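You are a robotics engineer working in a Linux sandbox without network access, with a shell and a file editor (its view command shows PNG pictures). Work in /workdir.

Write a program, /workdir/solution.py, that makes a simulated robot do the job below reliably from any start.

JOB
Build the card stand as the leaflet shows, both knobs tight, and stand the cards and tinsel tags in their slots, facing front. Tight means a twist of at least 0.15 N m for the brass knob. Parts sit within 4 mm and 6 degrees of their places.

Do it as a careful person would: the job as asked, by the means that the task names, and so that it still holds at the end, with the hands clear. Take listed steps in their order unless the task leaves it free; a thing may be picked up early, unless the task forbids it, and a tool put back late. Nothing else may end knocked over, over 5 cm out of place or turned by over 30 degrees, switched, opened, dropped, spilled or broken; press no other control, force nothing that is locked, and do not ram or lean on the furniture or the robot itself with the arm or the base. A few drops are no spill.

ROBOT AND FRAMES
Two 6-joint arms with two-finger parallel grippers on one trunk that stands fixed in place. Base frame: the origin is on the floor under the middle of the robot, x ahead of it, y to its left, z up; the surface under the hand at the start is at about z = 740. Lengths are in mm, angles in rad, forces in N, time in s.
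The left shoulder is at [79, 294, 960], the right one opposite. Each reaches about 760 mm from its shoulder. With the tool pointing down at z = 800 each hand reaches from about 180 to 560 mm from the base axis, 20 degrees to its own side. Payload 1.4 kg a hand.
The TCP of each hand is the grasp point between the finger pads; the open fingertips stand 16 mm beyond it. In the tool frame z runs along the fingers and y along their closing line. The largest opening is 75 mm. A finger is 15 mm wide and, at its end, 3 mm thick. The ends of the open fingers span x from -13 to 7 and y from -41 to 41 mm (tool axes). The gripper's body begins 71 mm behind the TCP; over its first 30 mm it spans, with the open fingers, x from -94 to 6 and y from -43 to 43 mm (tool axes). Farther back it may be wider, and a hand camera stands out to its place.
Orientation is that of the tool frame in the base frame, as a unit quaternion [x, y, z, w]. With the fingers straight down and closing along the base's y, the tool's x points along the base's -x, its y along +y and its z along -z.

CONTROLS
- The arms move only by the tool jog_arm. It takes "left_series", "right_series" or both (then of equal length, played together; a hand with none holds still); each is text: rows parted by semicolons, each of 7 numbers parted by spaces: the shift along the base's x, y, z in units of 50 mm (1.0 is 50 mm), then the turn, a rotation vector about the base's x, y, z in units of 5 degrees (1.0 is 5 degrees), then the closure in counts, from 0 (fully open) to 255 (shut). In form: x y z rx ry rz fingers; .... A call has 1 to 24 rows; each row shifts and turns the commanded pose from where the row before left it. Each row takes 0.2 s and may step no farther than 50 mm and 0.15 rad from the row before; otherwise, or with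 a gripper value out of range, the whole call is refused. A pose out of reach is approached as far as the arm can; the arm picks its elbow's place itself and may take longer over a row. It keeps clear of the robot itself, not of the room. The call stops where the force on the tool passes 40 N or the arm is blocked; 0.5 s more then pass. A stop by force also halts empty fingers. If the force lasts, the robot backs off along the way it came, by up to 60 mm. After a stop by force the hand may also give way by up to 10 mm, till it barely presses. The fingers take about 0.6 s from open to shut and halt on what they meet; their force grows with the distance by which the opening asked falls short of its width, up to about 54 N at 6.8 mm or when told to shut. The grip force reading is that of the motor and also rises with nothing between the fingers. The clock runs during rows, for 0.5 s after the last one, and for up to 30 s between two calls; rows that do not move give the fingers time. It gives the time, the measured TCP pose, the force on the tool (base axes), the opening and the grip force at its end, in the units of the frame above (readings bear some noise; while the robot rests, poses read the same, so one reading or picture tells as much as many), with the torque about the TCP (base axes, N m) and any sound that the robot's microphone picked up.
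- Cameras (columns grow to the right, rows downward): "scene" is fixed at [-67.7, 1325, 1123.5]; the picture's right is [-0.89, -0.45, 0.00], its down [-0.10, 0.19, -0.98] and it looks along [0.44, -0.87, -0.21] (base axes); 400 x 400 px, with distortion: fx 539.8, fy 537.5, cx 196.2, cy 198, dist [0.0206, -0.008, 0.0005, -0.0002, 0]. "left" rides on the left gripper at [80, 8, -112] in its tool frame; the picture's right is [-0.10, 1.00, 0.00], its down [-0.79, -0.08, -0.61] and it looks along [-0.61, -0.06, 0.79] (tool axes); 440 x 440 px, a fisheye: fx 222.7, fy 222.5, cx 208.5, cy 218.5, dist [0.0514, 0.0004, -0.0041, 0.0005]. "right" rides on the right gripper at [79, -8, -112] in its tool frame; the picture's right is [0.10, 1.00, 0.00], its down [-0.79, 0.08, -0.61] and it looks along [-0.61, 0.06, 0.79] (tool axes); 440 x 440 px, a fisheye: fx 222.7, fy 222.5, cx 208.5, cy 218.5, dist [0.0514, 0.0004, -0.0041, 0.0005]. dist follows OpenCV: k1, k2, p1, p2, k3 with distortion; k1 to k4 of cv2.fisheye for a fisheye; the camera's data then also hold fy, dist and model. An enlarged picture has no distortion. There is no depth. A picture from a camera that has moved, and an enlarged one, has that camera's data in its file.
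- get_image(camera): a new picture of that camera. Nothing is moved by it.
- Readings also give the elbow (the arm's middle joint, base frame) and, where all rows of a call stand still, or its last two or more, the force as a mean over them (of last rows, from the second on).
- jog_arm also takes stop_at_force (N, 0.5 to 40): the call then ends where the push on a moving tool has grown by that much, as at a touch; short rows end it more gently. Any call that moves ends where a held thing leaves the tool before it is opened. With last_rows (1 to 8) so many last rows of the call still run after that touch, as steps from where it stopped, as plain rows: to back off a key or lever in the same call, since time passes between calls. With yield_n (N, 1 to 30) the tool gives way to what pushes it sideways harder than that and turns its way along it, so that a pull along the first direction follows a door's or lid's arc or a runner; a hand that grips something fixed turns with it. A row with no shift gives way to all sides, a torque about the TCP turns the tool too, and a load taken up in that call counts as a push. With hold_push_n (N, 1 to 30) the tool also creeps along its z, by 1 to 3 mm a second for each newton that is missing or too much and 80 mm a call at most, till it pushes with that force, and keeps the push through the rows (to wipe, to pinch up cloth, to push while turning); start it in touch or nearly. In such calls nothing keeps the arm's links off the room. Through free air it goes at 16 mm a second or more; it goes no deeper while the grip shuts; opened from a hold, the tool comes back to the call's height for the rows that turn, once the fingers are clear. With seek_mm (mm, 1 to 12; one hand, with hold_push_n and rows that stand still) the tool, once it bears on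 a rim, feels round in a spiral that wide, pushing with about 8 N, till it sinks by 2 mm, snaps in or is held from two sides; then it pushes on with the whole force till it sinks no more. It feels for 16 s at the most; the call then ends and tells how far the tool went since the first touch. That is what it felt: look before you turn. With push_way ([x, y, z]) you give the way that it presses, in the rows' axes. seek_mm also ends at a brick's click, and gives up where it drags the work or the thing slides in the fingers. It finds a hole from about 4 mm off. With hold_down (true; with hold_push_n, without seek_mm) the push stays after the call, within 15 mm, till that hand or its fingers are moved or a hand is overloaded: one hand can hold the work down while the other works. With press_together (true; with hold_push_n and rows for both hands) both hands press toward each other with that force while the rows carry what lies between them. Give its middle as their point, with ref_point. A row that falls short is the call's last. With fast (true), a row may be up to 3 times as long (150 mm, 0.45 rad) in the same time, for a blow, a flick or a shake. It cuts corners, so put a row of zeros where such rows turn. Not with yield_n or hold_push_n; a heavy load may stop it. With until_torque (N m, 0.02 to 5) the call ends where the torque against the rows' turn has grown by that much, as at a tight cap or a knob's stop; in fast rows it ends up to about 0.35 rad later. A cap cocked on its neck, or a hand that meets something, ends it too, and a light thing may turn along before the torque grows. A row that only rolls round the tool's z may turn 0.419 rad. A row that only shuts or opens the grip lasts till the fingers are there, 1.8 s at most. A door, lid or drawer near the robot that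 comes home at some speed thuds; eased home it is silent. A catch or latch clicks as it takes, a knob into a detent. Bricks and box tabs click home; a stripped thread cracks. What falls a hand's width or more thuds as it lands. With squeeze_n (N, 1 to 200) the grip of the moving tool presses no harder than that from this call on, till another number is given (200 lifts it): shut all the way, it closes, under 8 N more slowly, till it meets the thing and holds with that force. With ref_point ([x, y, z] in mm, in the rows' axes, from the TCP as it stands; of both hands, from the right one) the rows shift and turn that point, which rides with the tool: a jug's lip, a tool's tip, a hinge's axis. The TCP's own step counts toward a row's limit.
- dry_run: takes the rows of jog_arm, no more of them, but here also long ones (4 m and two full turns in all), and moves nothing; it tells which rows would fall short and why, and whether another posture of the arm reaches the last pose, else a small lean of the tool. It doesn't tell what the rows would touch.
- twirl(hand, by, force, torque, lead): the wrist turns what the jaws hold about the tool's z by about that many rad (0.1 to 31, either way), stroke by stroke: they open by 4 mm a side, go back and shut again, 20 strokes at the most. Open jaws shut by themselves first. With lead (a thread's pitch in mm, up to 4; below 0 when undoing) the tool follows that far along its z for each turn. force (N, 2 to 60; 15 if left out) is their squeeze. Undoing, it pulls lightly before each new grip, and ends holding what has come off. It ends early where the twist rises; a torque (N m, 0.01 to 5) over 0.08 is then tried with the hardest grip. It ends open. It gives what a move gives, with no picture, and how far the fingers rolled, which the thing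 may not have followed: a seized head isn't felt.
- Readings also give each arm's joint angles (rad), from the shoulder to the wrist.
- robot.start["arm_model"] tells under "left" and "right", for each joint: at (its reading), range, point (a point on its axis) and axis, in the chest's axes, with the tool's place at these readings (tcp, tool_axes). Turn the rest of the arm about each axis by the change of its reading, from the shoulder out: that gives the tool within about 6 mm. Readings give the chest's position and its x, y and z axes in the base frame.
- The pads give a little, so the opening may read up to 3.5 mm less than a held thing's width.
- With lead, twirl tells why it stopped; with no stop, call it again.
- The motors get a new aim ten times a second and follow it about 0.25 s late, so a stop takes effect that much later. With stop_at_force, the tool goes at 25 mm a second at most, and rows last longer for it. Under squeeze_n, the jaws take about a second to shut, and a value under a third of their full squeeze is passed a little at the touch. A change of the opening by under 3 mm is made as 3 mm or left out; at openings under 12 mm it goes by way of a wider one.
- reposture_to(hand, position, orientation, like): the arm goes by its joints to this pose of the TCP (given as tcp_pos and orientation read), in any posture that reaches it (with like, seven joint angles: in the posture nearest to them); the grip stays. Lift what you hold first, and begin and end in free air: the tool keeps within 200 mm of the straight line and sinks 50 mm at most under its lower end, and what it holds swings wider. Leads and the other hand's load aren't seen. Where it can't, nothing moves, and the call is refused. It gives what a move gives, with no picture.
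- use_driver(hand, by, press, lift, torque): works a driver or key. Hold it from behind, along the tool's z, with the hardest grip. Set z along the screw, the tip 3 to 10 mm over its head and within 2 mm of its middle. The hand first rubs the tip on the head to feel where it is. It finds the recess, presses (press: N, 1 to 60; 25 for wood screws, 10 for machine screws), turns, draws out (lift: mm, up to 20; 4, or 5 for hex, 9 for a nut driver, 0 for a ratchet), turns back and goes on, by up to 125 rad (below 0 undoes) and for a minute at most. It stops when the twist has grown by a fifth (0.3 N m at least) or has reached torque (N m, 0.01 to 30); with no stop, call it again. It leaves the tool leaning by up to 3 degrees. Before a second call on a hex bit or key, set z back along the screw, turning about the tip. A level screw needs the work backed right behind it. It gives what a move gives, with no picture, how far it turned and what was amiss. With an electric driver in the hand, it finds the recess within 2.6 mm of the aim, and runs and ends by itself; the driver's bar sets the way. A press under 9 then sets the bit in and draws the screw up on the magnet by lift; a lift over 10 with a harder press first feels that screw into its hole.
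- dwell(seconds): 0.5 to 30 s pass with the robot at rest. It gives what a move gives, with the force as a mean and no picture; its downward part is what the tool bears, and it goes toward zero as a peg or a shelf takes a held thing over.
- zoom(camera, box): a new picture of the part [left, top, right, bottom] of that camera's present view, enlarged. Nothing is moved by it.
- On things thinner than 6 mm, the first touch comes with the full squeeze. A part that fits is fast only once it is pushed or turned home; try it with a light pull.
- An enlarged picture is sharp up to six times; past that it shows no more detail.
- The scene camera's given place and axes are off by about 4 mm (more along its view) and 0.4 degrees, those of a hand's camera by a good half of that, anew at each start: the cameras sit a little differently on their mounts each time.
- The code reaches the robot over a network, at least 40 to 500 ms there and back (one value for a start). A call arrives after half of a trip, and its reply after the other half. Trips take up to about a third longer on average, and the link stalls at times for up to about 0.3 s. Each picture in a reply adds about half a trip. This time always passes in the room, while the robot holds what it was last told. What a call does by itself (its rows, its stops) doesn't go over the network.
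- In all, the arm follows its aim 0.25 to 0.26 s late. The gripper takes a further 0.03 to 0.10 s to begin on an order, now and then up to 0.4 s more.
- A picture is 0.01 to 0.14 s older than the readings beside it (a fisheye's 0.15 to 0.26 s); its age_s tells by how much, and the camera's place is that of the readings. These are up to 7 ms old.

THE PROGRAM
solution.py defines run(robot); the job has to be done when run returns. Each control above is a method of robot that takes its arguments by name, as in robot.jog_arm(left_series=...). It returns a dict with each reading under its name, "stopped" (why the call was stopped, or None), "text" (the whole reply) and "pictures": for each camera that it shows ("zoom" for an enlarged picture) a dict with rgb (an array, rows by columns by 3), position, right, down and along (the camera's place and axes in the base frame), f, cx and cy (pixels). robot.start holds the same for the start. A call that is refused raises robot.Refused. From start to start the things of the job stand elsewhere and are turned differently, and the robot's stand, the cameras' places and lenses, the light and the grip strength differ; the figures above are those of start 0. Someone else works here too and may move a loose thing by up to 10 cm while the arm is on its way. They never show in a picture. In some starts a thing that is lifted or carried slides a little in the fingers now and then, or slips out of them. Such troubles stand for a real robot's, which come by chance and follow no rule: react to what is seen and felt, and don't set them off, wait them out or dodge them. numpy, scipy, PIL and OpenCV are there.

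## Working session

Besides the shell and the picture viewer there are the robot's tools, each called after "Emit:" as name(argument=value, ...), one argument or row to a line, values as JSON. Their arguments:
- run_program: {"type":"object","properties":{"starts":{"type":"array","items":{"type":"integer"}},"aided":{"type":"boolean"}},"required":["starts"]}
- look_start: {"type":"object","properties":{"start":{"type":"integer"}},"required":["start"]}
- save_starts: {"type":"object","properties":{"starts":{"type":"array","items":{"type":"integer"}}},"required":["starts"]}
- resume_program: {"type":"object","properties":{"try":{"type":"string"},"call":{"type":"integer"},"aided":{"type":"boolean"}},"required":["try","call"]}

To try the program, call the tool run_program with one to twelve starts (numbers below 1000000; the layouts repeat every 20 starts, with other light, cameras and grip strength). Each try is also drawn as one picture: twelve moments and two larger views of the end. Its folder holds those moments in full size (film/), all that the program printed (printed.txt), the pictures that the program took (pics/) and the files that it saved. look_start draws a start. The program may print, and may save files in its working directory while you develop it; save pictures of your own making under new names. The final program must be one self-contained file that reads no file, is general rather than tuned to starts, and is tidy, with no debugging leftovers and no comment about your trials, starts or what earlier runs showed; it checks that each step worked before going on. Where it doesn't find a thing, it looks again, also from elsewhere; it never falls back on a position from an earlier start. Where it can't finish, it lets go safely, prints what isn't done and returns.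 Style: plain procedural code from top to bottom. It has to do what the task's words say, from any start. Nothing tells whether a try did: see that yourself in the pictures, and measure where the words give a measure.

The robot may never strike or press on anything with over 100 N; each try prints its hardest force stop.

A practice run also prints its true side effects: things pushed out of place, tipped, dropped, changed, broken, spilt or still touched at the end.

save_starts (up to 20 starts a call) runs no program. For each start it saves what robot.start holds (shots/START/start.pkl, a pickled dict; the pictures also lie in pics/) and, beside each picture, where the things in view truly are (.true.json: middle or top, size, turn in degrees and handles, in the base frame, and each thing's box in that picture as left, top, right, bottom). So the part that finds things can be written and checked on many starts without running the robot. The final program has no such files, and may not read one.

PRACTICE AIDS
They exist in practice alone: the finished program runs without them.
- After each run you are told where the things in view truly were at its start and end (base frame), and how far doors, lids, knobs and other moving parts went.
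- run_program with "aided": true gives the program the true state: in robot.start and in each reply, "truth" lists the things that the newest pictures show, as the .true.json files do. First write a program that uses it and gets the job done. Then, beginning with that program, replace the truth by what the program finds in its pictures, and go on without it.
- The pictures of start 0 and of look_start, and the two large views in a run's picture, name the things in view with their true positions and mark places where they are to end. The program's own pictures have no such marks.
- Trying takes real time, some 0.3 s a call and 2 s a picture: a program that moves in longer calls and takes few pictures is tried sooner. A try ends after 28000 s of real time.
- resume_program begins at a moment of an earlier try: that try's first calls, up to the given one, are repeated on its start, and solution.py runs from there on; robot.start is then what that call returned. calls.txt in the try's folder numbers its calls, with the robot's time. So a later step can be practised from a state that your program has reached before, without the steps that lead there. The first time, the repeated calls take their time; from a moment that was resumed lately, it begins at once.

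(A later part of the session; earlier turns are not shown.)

View /workdir/pics/a.png

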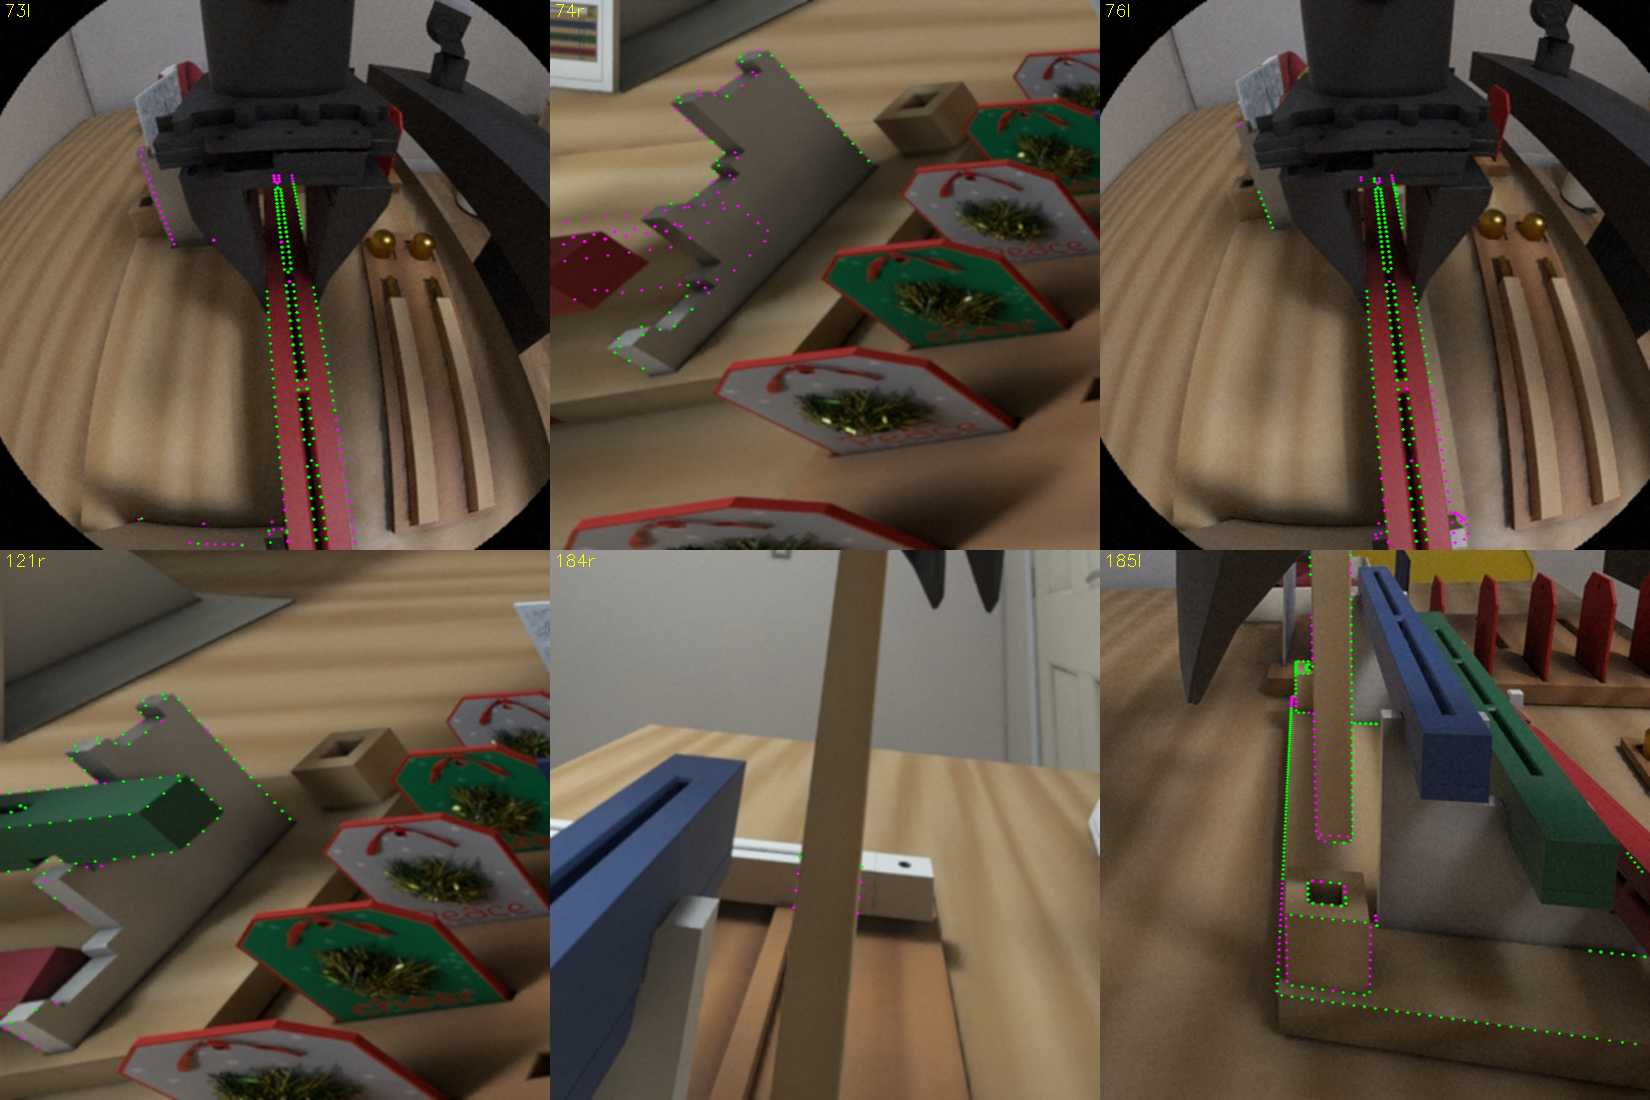

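```bash
cd /workdir; wc -l dev/*.py
```

```text
    52 dev/devlib.py
    62 dev/dv.py
     7 dev/e1.py
   100 dev/harness.py
    10 dev/lk.py
    13 dev/mk.py
    16 dev/mont.py
   154 dev/p1_math.py
   304 dev/p2_vision.py
    98 dev/p3_models.py
   177 dev/p4_world.py
   252 dev/p5_motion.py
   197 dev/p6_look.py
   204 dev/p7_grips.py
   239 dev/p8_job.py
     8 dev/p9_run.py
    40 dev/t1.py
    16 dev/t2.py
    32 dev/t3.py
    35 dev/t4.py
    10 dev/t5.py
    15 dev/tt.py
     4 dev/x1.py
     4 dev/x2.py
    23 dev/x3.py
    10 dev/x4.py
    16 dev/x5.py
  2098 total
```

```bash
cd /workdir/dev; cat p1_math.py p2_vision.py
```

```text
from functools import lru_cache
from itertools import product
from types import SimpleNamespace

import cv2
import numpy as np
from scipy.linalg import block_diag
from scipy.sparse.csgraph import dijkstra
from scipy.spatial import ConvexHull
from scipy.spatial.transform import Rotation
from scipy.ndimage import gaussian_filter1d, maximum_filter

HANDS = ("left", "right")
TABLE_Z = 740.0
DEG = np.pi / 180


# ---------------------------------------------------------------- poses (4 x 4, mm)

def frame(rot=None, pos=(0, 0, 0)):
    T = np.eye(4)
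    if rot is not None:
        T[:3, :3] = rot
    T[:3, 3] = pos
    return T


def rot_of(vector):
    return cv2.Rodrigues(np.asarray(vector, float))[0]


def shift(x, y, z):
    return frame(None, (x, y, z))


def turn_x(deg):
    return frame(rot_of((deg * DEG, 0, 0)))


def turn_y(deg):
    return frame(rot_of((0, deg * DEG, 0)))


def turn_z(deg):
    return frame(rot_of((0, 0, deg * DEG)))


def inv(T):
    return frame(T[:3, :3].T, -T[:3, :3].T @ T[:3, 3])


def step_pose(d):
    """The pose of a small step (shift, rotation vector)."""
    return frame(rot_of(d[3:]), d[:3])


def rotvec(R):
    axis = np.array([R[2, 1] - R[1, 2], R[0, 2] - R[2, 0], R[1, 0] - R[0, 1]]) / 2
    sine, cosine = np.linalg.norm(axis), (np.trace(R) - 1) / 2
    if cosine < -0.9:
        return Rotation.from_matrix(R).as_rotvec()
    return axis if sine < 1e-9 else axis * np.arctan2(sine, cosine) / sine


def pose_step(T):
    return np.concatenate([T[:3, 3], rotvec(T[:3, :3])])


def adjoint(T):
    """Carries a small step from T's own axes to those of its parent."""
    R, (x, y, z) = T[:3, :3], T[:3, 3]
    A = np.zeros((6, 6))
    A[:3, :3] = A[3:, 3:] = R
    A[:3, 3:] = np.array([[0, -z, y], [z, 0, -x], [-y, x, 0]]) @ R
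    return A


def apply(T, points):
    return np.asarray(points, float) @ T[:3, :3].T + T[:3, 3]


def unit(v):
    return v / np.maximum(np.linalg.norm(v, axis=-1, keepdims=True), 1e-9)


def heading(T):
    return np.arctan2(T[1, 0], T[0, 0]) / DEG


def spread(mm, deg):
    """A covariance of a pose from standard deviations along and about its axes."""
    return np.diag(np.concatenate([np.ones(3) * mm, np.ones(3) * deg * DEG]) ** 2)


# ---------------------------------------------------------------- arm kinematics

SIDE = {"left": 1, "right": -1}
SHOULDER_OUT, UPPER_ARM, FOREARM, WRIST_LINK, TCP_BACK, TCP_ASIDE = 20.2, 263.9, (245.0, 60.1), 71.9, 168.4, 43.9
JOINT_LOW = np.array([-2.58, -1.53, 0.035, -1.535, 0.1, -2.059])
JOINT_HIGH = np.array([3.01, 2.05, 3.05, 1.535, 3.04, 2.059])


def arm_chain(hand, q):
    """The tool's pose, and a point on each joint's axis and that axis."""
    s = SIDE[hand]
    steps = [((60, 300 * s, 960), (0, 0, -s), q[0]),
             ((SHOULDER_OUT, 0, 0), (0, 1, 0), q[1]),
             ((0, 0, UPPER_ARM), (0, 1, 0), q[2]),
             ((-FOREARM[1], 0, FOREARM[0]), (0, 1, 0), q[3]),
             ((0, 0, WRIST_LINK), (-s, 0, 0), q[4] - np.pi / 2),
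             ((0, 0, 0), (0, 0, -s), q[5])]
    R, p, points, axes = np.eye(3), np.zeros(3), [], []
    for offset, axis, angle in steps:
        p = p + R @ offset
        points.append(p)
        axes.append(R @ axis)
        R = R @ rot_of(np.multiply(axis, angle))
    return frame(R, p + R @ (TCP_ASIDE, 0, TCP_BACK)), np.array(points), np.array(axes)


def arm_pose(hand, q):
    return arm_chain(hand, q)[0]


def arm_jacobian(hand, q):
    """The tool's step in its own axes for a turn of each joint."""
    T, points, axes = arm_chain(hand, q)
    return np.vstack([(np.cross(axes, T[:3, 3] - points) @ T[:3, :3]).T, (axes @ T[:3, :3]).T])


def arm_joints(hand, T):
    """Joint angles (elbow up) for a pose of the tool, and the room to the nearest limit in rad."""
    s = SIDE[hand]
    wrist = apply(T, (-TCP_ASIDE, 0, -TCP_BACK)) - (60, 300 * s, 960)
    head = np.arctan2(wrist[1], wrist[0])
    R = rot_of((0, 0, -head)) @ T[:3, :3]
    pitch = np.arctan2(R[0, 2], R[2, 2])
    swing = np.arcsin(np.clip(R[1, 2], -1, 1))
    roll = np.arctan2(R[1, 0], R[1, 1])
    out = np.hypot(wrist[0], wrist[1]) - SHOULDER_OUT - WRIST_LINK * np.sin(pitch)
    up = wrist[2] - WRIST_LINK * np.cos(pitch)
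    fore, far = np.hypot(*FOREARM), np.hypot(out, up)
    bend = np.arccos(np.clip((far ** 2 - UPPER_ARM ** 2 - fore ** 2) / (2 * UPPER_ARM * fore), -1, 1))
    lift = np.arctan2(out, up) - np.arctan2(fore * np.sin(bend), UPPER_ARM + fore * np.cos(bend))
    elbow = bend + np.arctan2(FOREARM[1], FOREARM[0])
    nod = (pitch - lift - elbow + np.pi) % (2 * np.pi) - np.pi
    q = np.array([-s * head, lift, elbow, nod, np.pi / 2 + s * swing, -s * roll])
    room = min(np.min(q - JOINT_LOW), np.min(JOINT_HIGH - q), (UPPER_ARM + fore - far) / 100)
    return q, room


def tool_pose(pos, yaw=0.0, pitch=0.0, toward=0.0):
    """The tool turned by yaw from pointing down, then its fingers swung by pitch toward a heading."""
    return shift(*pos) @ turn_z(toward) @ turn_y(-pitch) @ turn_z(yaw - toward) @ turn_y(180)


# ---------------------------------------------------------------- models made of convex solids

def hull(points, colour, kind="solid"):
    """A convex piece. A "mark" is no obstacle, a "shiny" one shows only its outline, a "rough" one no edge."""
    points = np.array(points, float)
    h = ConvexHull(points)
    planes = h.equations[np.unique(h.equations.round(5) + 0.0, axis=0, return_index=True)[1]]
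    edges = [points[np.delete(simplex, k)] for i, simplex in enumerate(h.simplices)
             for k, j in enumerate(h.neighbors[i]) if i < j and h.equations[i, :3] @ h.equations[j, :3] < 0.999]
    return dict(points=points, planes=planes, edges=[] if kind == "rough" else edges, colour=colour, kind=kind)


def box(xs, ys, zs, colour, kind="solid"):
    return hull([(x, y, z) for x in xs for y in ys for z in zs], colour, kind)


def prism(outline, axis, ends, colour, kind="solid"):
    return hull([np.insert(np.array(p, float), axis, end) for p in outline for end in ends], colour, kind)


def around(middle, size):
    return middle - size / 2, middle + size / 2


def disc(radius, corners, y=0.0):
    return [(radius * np.cos(a), y + radius * np.sin(a)) for a in np.arange(corners) * 2 * np.pi / corners]


def make_model(pieces, blocks=None):
    """Pieces to be seen, and six-sided blocks to keep clear of (the pieces' own, if none are given)."""
    most = max(len(p["planes"]) for p in pieces)
    points = np.vstack([p["points"] for p in pieces])
    blocks = [p if len(p["points"]) == 8 else box(*zip(p["points"].min(0), p["points"].max(0)), 0)
              for p in blocks or pieces if p["kind"] != "mark"]
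    return dict(planes=np.array([p["planes"][np.arange(most) % len(p["planes"])] for p in pieces]),
                colours=np.array([p["colour"] for p in pieces], float),
                shade=np.array([0.0 if p["kind"] == "shiny" else 0.33 for p in pieces]),
                edges=np.array([e for p in pieces for e in p["edges"]]).reshape(-1, 2, 3),
                middles=np.array([p["points"].mean(0) + np.ptp(p["points"], axis=0) * t for p in pieces for t in (-0.3, 0, 0.3)]),
                low=points.min(0), high=points.max(0),
                blocks=np.array([np.vstack([b["planes"], np.insert(b["points"], 3, 1, 1)]) for b in blocks]))


def cast(scene, rays, up):
    """What rays from the camera meet in a scene of (model, pose): depth, shaded colour, index."""
    depth, colour, index = np.full(len(rays), 1e5), np.zeros((len(rays), 3)), np.full(len(rays), -1)
    for i, (model, C) in enumerate(scene):
        origin, d = inv(C)[:3, 3], rays @ C[:3, :3] + 1e-12
        a, b = (model["low"] - origin) / d, (model["high"] - origin) / d
        near, far = np.minimum(a, b).max(1), np.maximum(a, b).min(1)
        k = np.flatnonzero((near <= far) & (far > 0) & (near < depth))
        if not len(k):
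            continue
        normals = model["planes"][..., :3]
        slope = (d[k] @ normals.reshape(-1, 3).T).reshape(len(k), *normals.shape[:2]) + 3e-11
        t = -(normals @ origin + model["planes"][..., 3]) / slope
        entry = np.where(slope < 0, t, -1e9)
        first = entry.max(2)
        first[(first > np.where(slope > 0, t, 1e9).min(2)) | (first < 0)] = 1e6
        solid, row = first.argmin(1), np.arange(len(k))
        hit = first[row, solid] < depth[k]
        rise = normals[solid, entry[row, solid].argmax(1)] @ (up @ C[:3, :3])
        shaded = model["colours"][solid] * (1 + model["shade"][solid] * (rise - 1))[:, None]
        depth[k[hit]], colour[k[hit]], index[k[hit]] = first[row, solid][hit], shaded[hit], i
    return depth, colour, index


# ---------------------------------------------------------------- pictures

def prepare(picture, gain=1.0):
    """Adds the balanced, smoothed image and the camera's pose as it is read."""
    axes = np.array([picture["right"], picture["down"], picture["along"]], float).T
    u, _, vt = np.linalg.svd(axes)
    return dict(picture, image=cv2.GaussianBlur((picture["rgb"] * gain).astype(np.float32), (0, 0), 0.6),
                pose=frame(u @ vt, picture["position"]))


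def project(pic, P):
    """Pixels of points given in the camera's axes."""
    x, y, z = P[..., 0], P[..., 1], P[..., 2]
    k = pic.get("dist")
    if pic.get("model") == "fisheye":
        r = np.maximum(np.hypot(x, y), 1e-9)
        t = np.minimum(np.arctan2(r, z), 1.7)
        s = t * (1 + k[0] * t ** 2 + k[1] * t ** 4 + k[2] * t ** 6 + k[3] * t ** 8) / r
    else:
        s = 1 / np.maximum(z, 1e-3)
        if k is not None:
            r2 = np.minimum((x * x + y * y) * s * s, 0.6)
            s = s * (1 + k[0] * r2 + k[1] * r2 ** 2)
    return np.stack([pic["cx"] - 0.5 + pic["f"] * x * s, pic["cy"] - 0.5 + pic.get("fy", pic["f"]) * y * s], -1)


def in_picture(pic, uv, margin=3):
    size = pic["image"].shape[0]
    inside = (uv.min(-1) > margin) & (uv.max(-1) < size - 1 - margin)
    if pic.get("model") == "fisheye":
        inside &= np.hypot(uv[..., 0] - pic["cx"], uv[..., 1] - pic["cy"]) < 232 - margin
    return inside


def sample(pic, uv):
    flat = uv.reshape(-1, uv.shape[-2], 2).astype(np.float32)
    values = cv2.remap(pic["image"], flat[..., 0], flat[..., 1], cv2.INTER_LINEAR, borderMode=cv2.BORDER_REPLICATE)
    return values.reshape(*uv.shape[:-1], 3)


# ---------------------------------------------------------------- fitting a model's edges to pictures

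def edge_points(pic, scene, group, up, spacing=7):
    """Points on the visible edges of the group's models: how each moves across its edge in the picture
    with a step of the group's first model, and the colours on its two sides."""
    C = scene[group[0]][1]
    edges = np.concatenate([apply(inv(C) @ scene[i][1], scene[i][0]["edges"]) for i in group])
    start, span = edges[:, 0], edges[:, 1] - edges[:, 0]
    gap = max(1.5, spacing * max(np.linalg.norm(apply(C, start), axis=1).min(), 120) / pic["f"])
    counts = np.maximum(1, np.round(np.linalg.norm(span, axis=1) / gap)).astype(int)
    edge = np.repeat(np.arange(len(counts)), counts)
    part = (np.arange(len(edge)) - np.repeat(np.cumsum(counts) - counts, counts) + 0.5) / counts[edge]
    local = start[edge] + span[edge] * part[:, None]
    P, way = apply(C, local), unit(span[edge]) @ C[:3, :3].T
    uv = project(pic, P)
    along = project(pic, P + way) - uv
    extent = np.linalg.norm(along, axis=1) * np.linalg.norm(span[edge], axis=1)
    keep = np.flatnonzero(in_picture(pic, uv) & (P[:, 2] > 10) & (extent > 3.5))
    keep = keep[cast(scene, unit(P[keep]), up)[0] > np.linalg.norm(P[keep], axis=1) - 0.4]
    rays, aside = unit(P[keep]), unit(np.cross(P[keep], way[keep]))
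    (_, minus, hit_minus), (_, plus, hit_plus) = [cast(scene, unit(rays + s * aside / pic["f"]), up) for s in (-0.5, 0.5)]
    contrast = np.linalg.norm(plus - minus, axis=1) / (np.linalg.norm(plus + minus, axis=1) + 1)
    good = (contrast > 0.04) & (np.minimum(hit_minus, hit_plus) >= 0) & (np.isin(hit_minus, group) | np.isin(hit_plus, group))
    keep, aside = keep[good], aside[good]
    if len(keep) < 3:
        return None
    P, uv, along = P[keep], uv[keep], unit(along[keep])
    normal = along[:, ::-1] * (-1, 1)
    slope = np.stack([((project(pic, P + 0.1 * e) - uv) * normal).sum(1) / 0.1 for e in np.eye(3)], 1)
    sign = np.sign((slope * aside).sum(1))[:, None]
    slope = slope * sign @ C[:3, :3]
    return dict(J=np.hstack([slope, np.cross(local[keep], slope)]), uv=uv, along=along, normal=normal * sign,
                extent=extent[keep], plus=plus[good], minus=minus[good], local=local[keep], edge=edge[keep],
                share=0.5 / np.sqrt(np.bincount(edge[keep])[edge[keep]]))


def edge_samples(pic, scene, group, up, cov):
    """The edge points, each with the strongest edges of the right colours that the picture shows across it."""
    found = edge_points(pic, scene, group, up)
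    if not found:
        return None
    J, uv, along, normal, extent, plus, minus = (found[k] for k in "J uv along normal extent plus minus".split())
    reach = int(np.clip(3 * np.sqrt(np.percentile((J @ cov * J).sum(1), 90)) + 4, 6, 70))
    line = uv[:, None] + normal[:, None] * np.arange(-reach, reach + 1)[:, None]
    width = np.minimum(extent / 4, 2.5)[:, None, None] * along[:, None]
    rgb = sum(sample(pic, line + s * width) for s in (-1, -0.5, 0, 0.5, 1)) / 5
    shading = 0.12 * (plus[:, :, None] * plus[:, None] + minus[:, :, None] * minus[:, None])
    noise = (0.004 * (plus + minus).sum(1) ** 2 / 3 + 20)[:, None, None] * np.eye(3)
    weights = unit(np.linalg.solve(shading + noise, (plus - minus)[..., None])[..., 0])
    response = np.gradient((rgb * weights[:, None]).sum(2), axis=1)
    level = gaussian_filter1d(np.linalg.norm(rgb, axis=2), 3, axis=1) + 40
    strength = np.clip((response / level - 0.006) / 0.05, 0, None)
    left, right = np.roll(response, 1, 1), np.roll(response, -1, 1)
    peak = (response > left) & (response >= right) & in_picture(pic, line, 1)
    peak[:, [0, -1]] = False
    strength = np.where(peak, strength / (1 + strength), 0)
    offset = np.arange(-reach, reach + 1) + (right - left) / np.maximum(2 * (2 * response - left - right), 1e-6) * peak
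    best = np.argsort(-strength, axis=1)[:, :8]
    return dict(found, offset=np.take_along_axis(offset, best, 1), strength=np.take_along_axis(strength, best, 1))


def edge_match(found, moved, sigma):
    """How well each sample, moved by so many pixels, lies on an edge, and where that edge is."""
    pull = found["strength"] * np.exp(-0.5 * ((found["offset"] - moved[:, None]) / sigma) ** 2)
    total = pull.sum(1)
    return total, (pull * found["offset"]).sum(1) / (total + 1e-9)


def slide_to_edges(found, d, mean, prior, sigmas):
    """Moves the step d to the nearest good match of the edges; gives it with its information and score."""
    J = found["J"]
    for sigma in sigmas:
        total, goal = edge_match(found, J @ d, sigma)
        weight = total / (total + 0.15) * found["share"] / sigma ** 2
        information = J.T @ (J * weight[:, None])
        d = np.linalg.solve(information + prior, J.T @ (weight * goal) + prior @ mean)
    total = edge_match(found, J @ d, 1.0)[0]
    score = (np.log1p(np.minimum(total, 1) / 0.15) * found["share"]).sum() - 0.5 * (d - mean) @ prior @ (d - mean)
    return d, information, score


def search_starts(found, mean, cov, count):
    """The best of many steps drawn from the prior."""
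    J = found["J"]
    pick = np.unique(np.linspace(0, len(J) - 1, 300).astype(int))
    scale = np.sqrt((J @ cov * J).sum(1).mean())
    sigma = max(1.0, scale / 4)
    grid = np.arange(-80, 81)
    table = found["strength"][pick, :, None] * np.exp(-0.5 * ((found["offset"][pick, :, None] - grid) / sigma) ** 2)
    table = np.log1p(table.max(1) / 0.15) * found["share"][pick, None] * len(J) / len(pick)
    draws = np.random.default_rng(0).standard_normal((6000 if scale > 3 else 600, 6))
    steps = mean + 1.2 * draws @ np.linalg.cholesky(cov).T
    cells = np.clip(np.round(steps @ J[pick].T).astype(int) + 80, 0, 160)
    score = table[np.arange(len(pick)), cells].sum(1) - 0.3 * (draws ** 2).sum(1)
    return [np.zeros(6)] + list(steps[np.argsort(-score)[:count]]), sigma


def fit_model(pics, scene, group, up, cov):
    """Fits a rigid group of the scene to pictures from one place. Gives the step from its expected pose,
    what the pictures tell of that step, the share of edge points that lie on an edge, and their weight."""
    expected = scene[group[0]][1]
    cov = cov + spread(0.02, 0.01)
    C, prior, window = expected, np.linalg.inv(cov), cov
    for stage in range(4):
        moved = [(model, C @ inv(expected) @ T if i in group else T) for i, (model, T) in enumerate(scene)]
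        parts = [p for p in (edge_samples(pic, moved, group, up, window) for pic in pics) if p]
        if not parts:
            return np.zeros(6), np.zeros((6, 6)), 0.0, 0
        found = {key: np.concatenate([p[key] for p in parts]) for key in parts[0]}
        mean = pose_step(inv(C) @ expected)
        starts, sigma = search_starts(found, mean, cov, 10) if stage == 0 else ([np.zeros(6)], 2.0 if stage == 1 else 1.0)
        sigmas = list(np.geomspace(sigma, 1.0, 6)) + [0.8, 0.7, 0.7]
        d, information, _ = max((slide_to_edges(found, s, mean, prior, sigmas) for s in starts), key=lambda r: r[2])
        C = C @ step_pose(d)
        window = cov * 0.05
        if stage and np.abs(found["J"] @ d).mean() < 0.4:
            break
    total = edge_match(found, found["J"] @ d, 0.8)[0]
    matched = ((total > 0.08) * found["share"]).sum() / found["share"].sum()
    return pose_step(inv(expected) @ C), information, matched, found["share"].sum()


# ---------------------------------------------------------------- colours, and the search for a thing on the table

def seen_colours(pic, scene, index, up, count=400):
    """The expected and the true colours of points on a model, as far as they are in view."""
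    model, C = scene[index]
    rays = unit(apply(C, np.random.default_rng(0).uniform(model["low"], model["high"], (count, 3))))
    uv = project(pic, rays)
    _, expected, hit = cast(scene, rays, up)
    keep = in_picture(pic, uv) & (hit == index) & (rays[:, 2] > 0)
    return expected[keep], sample(pic, uv[None])[0][keep]


def colour_match(seen, expected):
    """From 0 to 1: hue counts for much, brightness for little."""
    red, green, blue = np.moveaxis(np.log((seen + 12) / (expected + 12)), -1, 0)
    level = (red + green + blue) / 3
    return np.exp(-((red - level) ** 2 + (green - level) ** 2 + (blue - level) ** 2) / 0.08 - level ** 2 / 0.8)


def template(group, eye):
    """Of a group of (model, pose) as seen from a point: points on level edges with their headings,
    and points on faces with their colours."""
    scene, up = [(model, shift(*-eye) @ T) for model, T in group], np.array([0, 0, 1.0])
    edges = np.concatenate([apply(T, model["edges"]) for model, T in group])
    edges = edges[(np.abs(edges[:, 0, 2] - edges[:, 1, 2]) < 0.1) & (np.linalg.norm(edges[:, 1] - edges[:, 0], axis=1) > 12)]
    rim = np.array([[*(a + (b - a) * t), np.arctan2(b[1] - a[1], b[0] - a[0])] for a, b in edges
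                    for t in np.linspace(0, 1, 2 + int(np.sqrt(np.linalg.norm(b - a)) / 2))[1:-1]])
    rays = rim[:, :3] - eye
    rim = rim[cast(scene, unit(rays), up)[0] > np.linalg.norm(rays, axis=1) - 0.5]
    rng = np.random.default_rng(0)
    rays = unit(np.vstack([apply(T, [*rng.uniform(m["low"], m["high"], (4 + 20 // len(group), 3)), *m["middles"]])
                           for m, T in scene]))
    depth, colours, hit = cast(scene, rays, up)
    return rim, (eye + rays * depth[:, None])[hit >= 0], colours[hit >= 0]


def search_plane(pic, camera, pattern, middle, reach, headings, count):
    """The likeliest places and headings of a template on the table, within reach of a point."""
    rim, face, colours = pattern
    cell, inner = 4.0, int(reach / 4)
    border = int(np.linalg.norm(np.vstack([rim[:, :2], face[:, :2]]), axis=1).max() / cell) + 2
    steps = np.arange(-inner - border, inner + border + 1) * cell
    grid = np.stack(np.meshgrid(middle[0] + steps, middle[1] + steps, indexing="ij"), -1)

    @lru_cache(maxsize=None)
    def flattened(level):
        P = apply(inv(camera), np.insert(grid, 2, TABLE_Z + 7 * level, 2)).astype(np.float32)
        uv = project(pic, P)
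        rgb = sample(pic, uv)
        return rgb, in_picture(pic, uv), np.gradient(np.log(rgb + 20), axis=(0, 1))

    @lru_cache(maxsize=None)
    def edges_along(level, way):
        _, inside, (gx, gy) = flattened(level)
        sine, cosine = np.sin(way * np.pi / 12), np.cos(way * np.pi / 12)
        across, along = (np.sqrt(cv2.transform(g * g, np.ones((1, 3)))) for g in (gy * cosine - gx * sine, gx * cosine + gy * sine))
        return cv2.GaussianBlur(np.clip(across - 0.5 * along, 0, 0.15) / 0.15 * inside, (0, 0), 0.8)

    @lru_cache(maxsize=None)
    def likeness(level, colour):
        rgb, inside, _ = flattened(level)
        return cv2.GaussianBlur(colour_match(rgb, np.array(colour, np.float32)) * inside, (0, 0), 0.8)

    tints = [likeness(round(p[2] / 7), tuple(np.round(c / 8) * 8)) for p, c in zip(face, colours)]
    scores = np.zeros((len(headings), 2 * inner + 1, 2 * inner + 1), np.float32)
    for score, angle in zip(scores, headings):
        lines = [edges_along(round(p[2] / 7), round((p[3] + angle * DEG) * 12 / np.pi) % 12) for p in rim]
        for layers, points in ((lines, rim), (tints, face)):
            cells = np.round(apply(turn_z(angle), points[:, :3])[:, :2] / cell).astype(int) + border
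            score += sum(layer[i:i + len(score), j:j + len(score)] for layer, (i, j) in zip(layers, cells)) / len(points)
    peaks = np.argwhere(scores == maximum_filter(scores, (5, 7, 7)))
    peaks = peaks[np.argsort(-scores[tuple(peaks.T)])[:count]]
    return [(scores[a, i, j], shift(*grid[border + i, border + j], TABLE_Z) @ turn_z(headings[a])) for a, i, j in peaks]
```

```bash
cd /workdir/dev; cat p3_models.py p4_world.py
```

```text
# ---------------------------------------------------------------- the parts
# A part's model has x through its thickness, y along its length and z up from its foot.

WOOD, PINE, TRAY, DARK, WHITE = (160, 128, 85), (230, 200, 125), (178, 130, 78), (70, 55, 35), (235, 232, 195)
RED, GREEN, BLUE, BRASS, BLACK = (155, 55, 48), (70, 128, 80), (59, 78, 108), (130, 90, 22), (55, 55, 48)
CARD_THICK = 2.8


def slot_marks(top, length, middles, colour):
    return [box(around(0, 3.4), around(y, length), (top, top + 0.05), colour, "mark") for y in middles]


def base_model():
    pieces = [box((-85, 85), (-170, 170), (0, 22), PINE), box((-85.05, -85), (-70, 70), (4, 18), (210, 90, 75), "mark")]
    for s in (-1, 1):
        pieces += [box(around(65, 32), around(s * 148, 32), (22, 56), PINE),
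                   box(around(65, 14.8), around(s * 148, 14.8), (56, 56.05), DARK, "mark"),
                   box((-78.8, 42.2), around(s * 118, 10.2), (22, 22.05), DARK, "mark")]
    return make_model(pieces)


def side_model():
    pieces, blocks = [], []
    for y, top in ((40, 40), (0, 78), (-40, 116)):
        pieces += [box((-4.5, 4.5), (y - 20, y + 20), (0, top - 8), WHITE)]
        pieces += [box((-4.5, 4.5), (y + s * 11.4, y + s * 20), (top - 8, top), WHITE) for s in (-1, 1)]
        blocks += [box((-4.5, 4.5), (y - 20, y + 20), (0, top), WHITE)]
    return make_model(pieces, blocks)


def rail_model(colour, length, middles):
    pieces = [box((-11, 11), (-165, 165), (6, 26), colour)]
    pieces += [box((-11, 11), ys, (0, 6), colour) for ys in ((-165, -123), (-113, 113), (123, 165))]
    return make_model(pieces + slot_marks(26, length, middles, np.multiply(colour, 0.45)),
                      [box((-11, 11), (-165, 165), (0, 26), colour)])


def bar_model():
    holes = [prism(disc(4.3, 8, y), 2, ends, (110, 110, 95), "mark") for y in (-148, 148) for ends in ((20, 20.05), (-0.05, 0))]
    return make_model([box((-11, 11), (-165, 165), (0, 20), WHITE)] + slot_marks(20, 179, [0], (110, 110, 95)) + holes)


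def post_model():
    shaft = [(a * w, b * w, z) for a in (-1, 1) for b in (-1, 1) for w, z in ((5.5, 0), (7, 4), (7, 170))]
    return make_model([hull(shaft, (250, 210, 135)), prism(disc(3, 8), 2, (170, 198), (90, 70, 35), "shiny")])


def knob_model():
    rings = ((13, 0), (13, 16), (10.4, 22), (5, 25.5))
    return make_model([hull([(x, y, z) for r, z in rings for x, y in disc(r, 16)], BRASS, "shiny")],
                      [box((-13, 13), (-13, 13), (0, 26), BRASS)])


def card_model(width, height, colour):
    return make_model([box(around(0, CARD_THICK), around(0, width), (0, height), colour)])


def tag_model(colour):
    outline = [(s * y, z) for s in (-1, 1) for y, z in ((35.5, 0), (35.5, 83), (20, 99))]
    face = [(s * y, z) for s in (-1, 1) for y, z in ((33, 2.5), (33, 82), (19, 96.5))]
    front = -CARD_THICK / 2
    card, tinsel = prism(outline, 0, (front, -front), (200, 70, 45)), box((-9, 0), (-20, 20), (28, 68), GREEN)
    return make_model([card, prism(face, 0, (front - 0.05, front), colour, "mark")], [card, tinsel])


@lru_cache(maxsize=None)
def hand_model(opening):
    pieces = [box((-97, 8), (-43, 43), (-89, -68), BLACK, "rough"), box((-75, -14), (-31, 31), (-150, -89), BLACK, "rough"),
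              box((-14, 75), (-12, 12), (-133, -117), BLACK, "rough"), box((75, 104), (-21, 21), (-140, -117), BLACK, "rough")]
    sections = ((16, -7, 3), (-15, -33, 7), (-52, -90, 23), (-68, -97, 23))
    for s in (-1, 1):
        for pair in zip(sections, sections[1:]):
            pieces.append(hull([(x, s * (opening / 2 + y), z) for z, back, thick in pair
                                for x in (back, 7.5) for y in (0, thick)], BLACK, "rough"))
    return make_model(pieces, pieces[:3] + [box((72, 104), (-21, 21), (-140, -105), BLACK)] + pieces[4:])


WRIST = make_model([box((-42, 42), (-38, 38), (-36, 105), BLACK, "rough")])
FOREARM_LINK = make_model([box((-100, -20), (-40, 40), (-40, 200), WHITE, "rough"),
                           box((-90, 36), (-42, 42), (200, 281), BLACK, "rough")])
UPPER_LINK = make_model([box((-45, 45), (-50, 50), (-45, 305), WHITE, "rough")])
TABLE = make_model([box((-3000, 3000), (-3000, 3000), (TABLE_Z - 300, TABLE_Z), WOOD, "rough")])
TRUNK = make_model([box((-200, 125), (-370, 370), (TABLE_Z, 950), BLACK, "rough"),
                    box((-200, 110), (-170, 170), (950, 1600), BLACK, "rough")])
LEAFLET = make_model([hull([(x, y, z) for y in (30, 560) for x, z in ((145, 0), (230, 320), (400, 0), (400, 320))], WHITE)])
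TUB = make_model([box((160, 420), (-340, -108), (0, 120), WHITE)])
RACK = make_model([box((-35, 305), (-82, 168), (0, 20), TRAY)])
POST_TRAY = make_model([box((-41, 41), (-162, 106), (0, 9), TRAY)])

BEAMS = ("red rail", "green rail", "blue rail", "bar")
MODELS = {"base": base_model(), "side": side_model(), "post": post_model(), "bar": bar_model(), "knob": knob_model(),
          "red rail": rail_model(RED, 73, (-118.5, -39.5, 39.5, 118.5)), "green rail": rail_model(GREEN, 73, (-79, 0, 79)),
          "blue rail": rail_model(BLUE, 141, (-75, 75)), "winter card": card_model(178, 127, (245, 250, 220)),
          "navy card": card_model(140, 108, (72, 82, 101)), "yellow card": card_model(140, 108, (260, 248, 185)),
          "green tag": tag_model((56, 115, 55)), "white tag": tag_model((185, 165, 135)),
          "rack": RACK, "post tray": POST_TRAY}


# ---------------------------------------------------------------- what is known of the world
# One Kalman filter holds the errors of both arms and the pose of each thing and camera on its parent.

now = SimpleNamespace()
PAD = shift(0, 0, 8)        # the middle of the pads, in the tool
ARM_SPREAD = np.concatenate([DEG * np.array([0.8, 0.6, 0.6, 2, 2, 2]),               # joint offsets
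                             DEG * np.array([0.01, 0.06, 0.06, 0.3, 0.3, 0.3]),      # give for each N m
                             [5, 5, 5], [0.3 * DEG] * 3, [2, 2, 2],                  # shoulder, forearm
                             [0.6] * 3, [0.15 * DEG] * 3])                           # the rest; changes with posture


def add_state(cov):
    n = len(now.cov)
    now.cov = block_diag(now.cov, cov)
    return slice(n, len(now.cov))


def add_thing(name, kind, parent, pose, cov):
    now.things[name] = SimpleNamespace(kind=kind, parent=parent, pose=pose, at=add_state(cov), done=False)


def read_pose(hand):
    return frame(Rotation.from_quat(now.reply[hand + "_orientation"]).as_matrix(), now.reply[hand + "_tcp_pos"])


def read_joints(hand):
    return np.array(now.reply[hand + "_joint angles"])[[0, 1, 3, 4, 5, 6]]


def begin(robot):
    now.robot, now.reply, now.cov, now.things, now.arms = robot, robot.start, np.zeros((0, 0)), {}, {}
    now.rng, now.furniture = np.random.default_rng(0), [(TABLE, np.eye(4)), (TRUNK, np.eye(4))]
    now.lenses = {camera: prepare(picture) for camera, picture in robot.start["pictures"].items()}
    now.gains = {camera: np.ones(3) for camera in now.lenses}
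    for hand in HANDS:
        now.arms[hand] = SimpleNamespace(error=np.zeros(len(ARM_SPREAD)), at=add_state(np.diag(ARM_SPREAD ** 2)),
                                         aim=read_pose(hand), sag=np.zeros(6), going=np.zeros(6), opening=75.0, held=None)
        mount = inv(read_pose(hand)) @ now.lenses[hand]["pose"]
        add_thing(hand + " camera", None, hand, mount, spread(1.5, 0.25))
    add_thing("scene camera", None, None, now.lenses["scene"]["pose"], spread(5, 0.5))


def arm_truth(hand, q):
    """Where the tool truly is at these readings, and its step for each of the arm's errors."""
    error = now.arms[hand].error
    T, points, axes = arm_chain(hand, q)
    middles = [points[0], (points[1] + points[2]) / 2, (points[2] + points[3]) / 2, (points[3] + points[4]) / 2,
               points[4], apply(T, (-44, 0, -115))]
    mass = np.array([0, 1.4, 1.0, 0.45, 0.4, 0.7])
    torque = np.array([np.cross(mass[j:] @ (middles[j:] - points[j]), (0, 0, -0.00981)) @ axes[j] for j in range(6)])
    q = q + error[:6] + error[6:12] * torque
    T, J = arm_pose(hand, q), arm_jacobian(hand, q)
    forearm = turn_z(-SIDE[hand] * q[0] / DEG) @ turn_y((q[1] + q[2]) / DEG)
    slope = np.hstack([J, J * torque, adjoint(inv(T) @ shift(*points[0])), adjoint(inv(T) @ forearm)[:, :3], np.eye(6)])
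    return T @ step_pose(slope[:, 12:] @ error[12:]), slope


def locate(name):
    """The pose of a thing or hand, and its step for each entry of the filter's state."""
    slope = np.zeros((6, len(now.cov)))
    if name is None:
        return np.eye(4), slope
    if name in HANDS:
        q = read_joints(name)
        T, slope[:, now.arms[name].at] = arm_truth(name, q)
        return T @ inv(arm_pose(name, q)) @ read_pose(name), slope
    thing = now.things[name]
    T, slope = locate(thing.parent)
    slope = adjoint(inv(thing.pose)) @ slope
    slope[:, thing.at] = np.eye(6)
    return T @ thing.pose, slope


def pose_of(name):
    return locate(name)[0]


def relation(name, other):
    """The pose of a thing as seen from another, with its slope and covariance."""
    (T, slope), (origin, origin_slope) = locate(name), locate(other)
    T = inv(origin) @ T
    slope = slope - adjoint(inv(T)) @ origin_slope
    return T, slope, slope @ now.cov @ slope.T


def correct(slope, step, information):
    """Takes in a measured step; information is the inverse of its covariance and may be singular."""
    gain = now.cov @ slope.T @ np.linalg.solve(np.eye(6) + information @ slope @ now.cov @ slope.T, information)
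    change = gain @ step
    now.cov -= gain @ slope @ now.cov
    now.cov = (now.cov + now.cov.T) / 2
    for arm in now.arms.values():
        arm.error += change[arm.at]
    for thing in now.things.values():
        thing.pose = thing.pose @ step_pose(change[thing.at])


def loosen(name, cov):
    """The thing may have moved by this much along and about its own axes."""
    at = now.things[name].at
    now.cov[at, at] += cov


def play_of(name):
    """How a thing may move unnoticed: in the fingers, on the table, or in its slot."""
    thing = now.things[name]
    if thing.parent in HANDS:
        turn = adjoint(inv(thing.pose) @ PAD)
        return turn @ spread((2, 0.3, 2), (0.5, 4, 0.5)) @ turn.T
    if thing.parent is None:
        turn = adjoint(inv(frame(thing.pose[:3, :3])))
        return turn @ spread((4, 4, 0.1 if thing.kind == "base" else 4), (0.02, 0.02, 1.2) if thing.kind == "base" else 1.5) @ turn.T
    return spread((1, 2, 3), (2, 2.5, 1))


def attach(name, parent):
    """The thing rides on another parent from now on."""
    thing = now.things[name]
    thing.pose, slope, _ = relation(name, parent)
    thing.parent = parent
    now.cov[thing.at] = slope @ now.cov
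    now.cov[:, thing.at] = now.cov @ slope.T


def put(name, parent, pose, cov):
    """Forgets where the thing was."""
    thing = now.things[name]
    thing.parent, thing.pose = parent, pose
    now.cov[thing.at] = now.cov[:, thing.at] = 0
    now.cov[thing.at, thing.at] = cov


def arm_moved(hand, turned):
    """The part of the arm's error that no model explains drifts as the joints turn."""
    arm = now.arms[hand]
    keep, rest = np.exp(-turned / 0.5), slice(arm.at.stop - 6, arm.at.stop)
    arm.error[-6:] *= keep
    now.cov[rest] *= keep
    now.cov[:, rest] *= keep
    now.cov[rest, rest] += np.diag(ARM_SPREAD[-6:] ** 2) * (1 - keep ** 2) + spread(0.25, 0.05) * (turned > 0)


def riders(name):
    """The thing and all that rides on it."""
    return [name] + [n for child, thing in now.things.items() if thing.parent == name and thing.kind for n in riders(child)]


def arm_links(hand, q, opening):
    """The arm's models and their poses at true joint angles."""
    T, points, _ = arm_chain(hand, q)
    mount, plane = shift(*now.arms[hand].error[12:15]), turn_z(-SIDE[hand] * q[0] / DEG)
    links = [(hand_model(round(opening)), mount @ T)]
    for model, j in ((WRIST, 3), (FOREARM_LINK, 2), (UPPER_LINK, 1)):
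        links.append((model, mount @ shift(*points[j]) @ plane @ turn_y(q[1:j + 1].sum() / DEG)))
    return links


def joints_for(hand, T):
    """True joint angles for a true pose of the tool, and the room that their readings leave to the limits."""
    error = now.arms[hand].error
    q, room = arm_joints(hand, shift(*-error[12:15]) @ T)
    return q, min(room + 0.02, np.min(q - error[:6] - JOINT_LOW), np.min(JOINT_HIGH - q + error[:6]))


def joints_now(hand):
    return joints_for(hand, pose_of(hand))[0]


def world_scene():
    """The names of all things, and the models and poses of these, the table and the arms."""
    names = [name for name, thing in now.things.items() if thing.kind]
    scene = [(MODELS[now.things[name].kind], pose_of(name)) for name in names] + [(TABLE, np.eye(4))]
    for hand in HANDS:
        scene += arm_links(hand, joints_now(hand), now.reply[hand + "_width"])
    return names, scene
```

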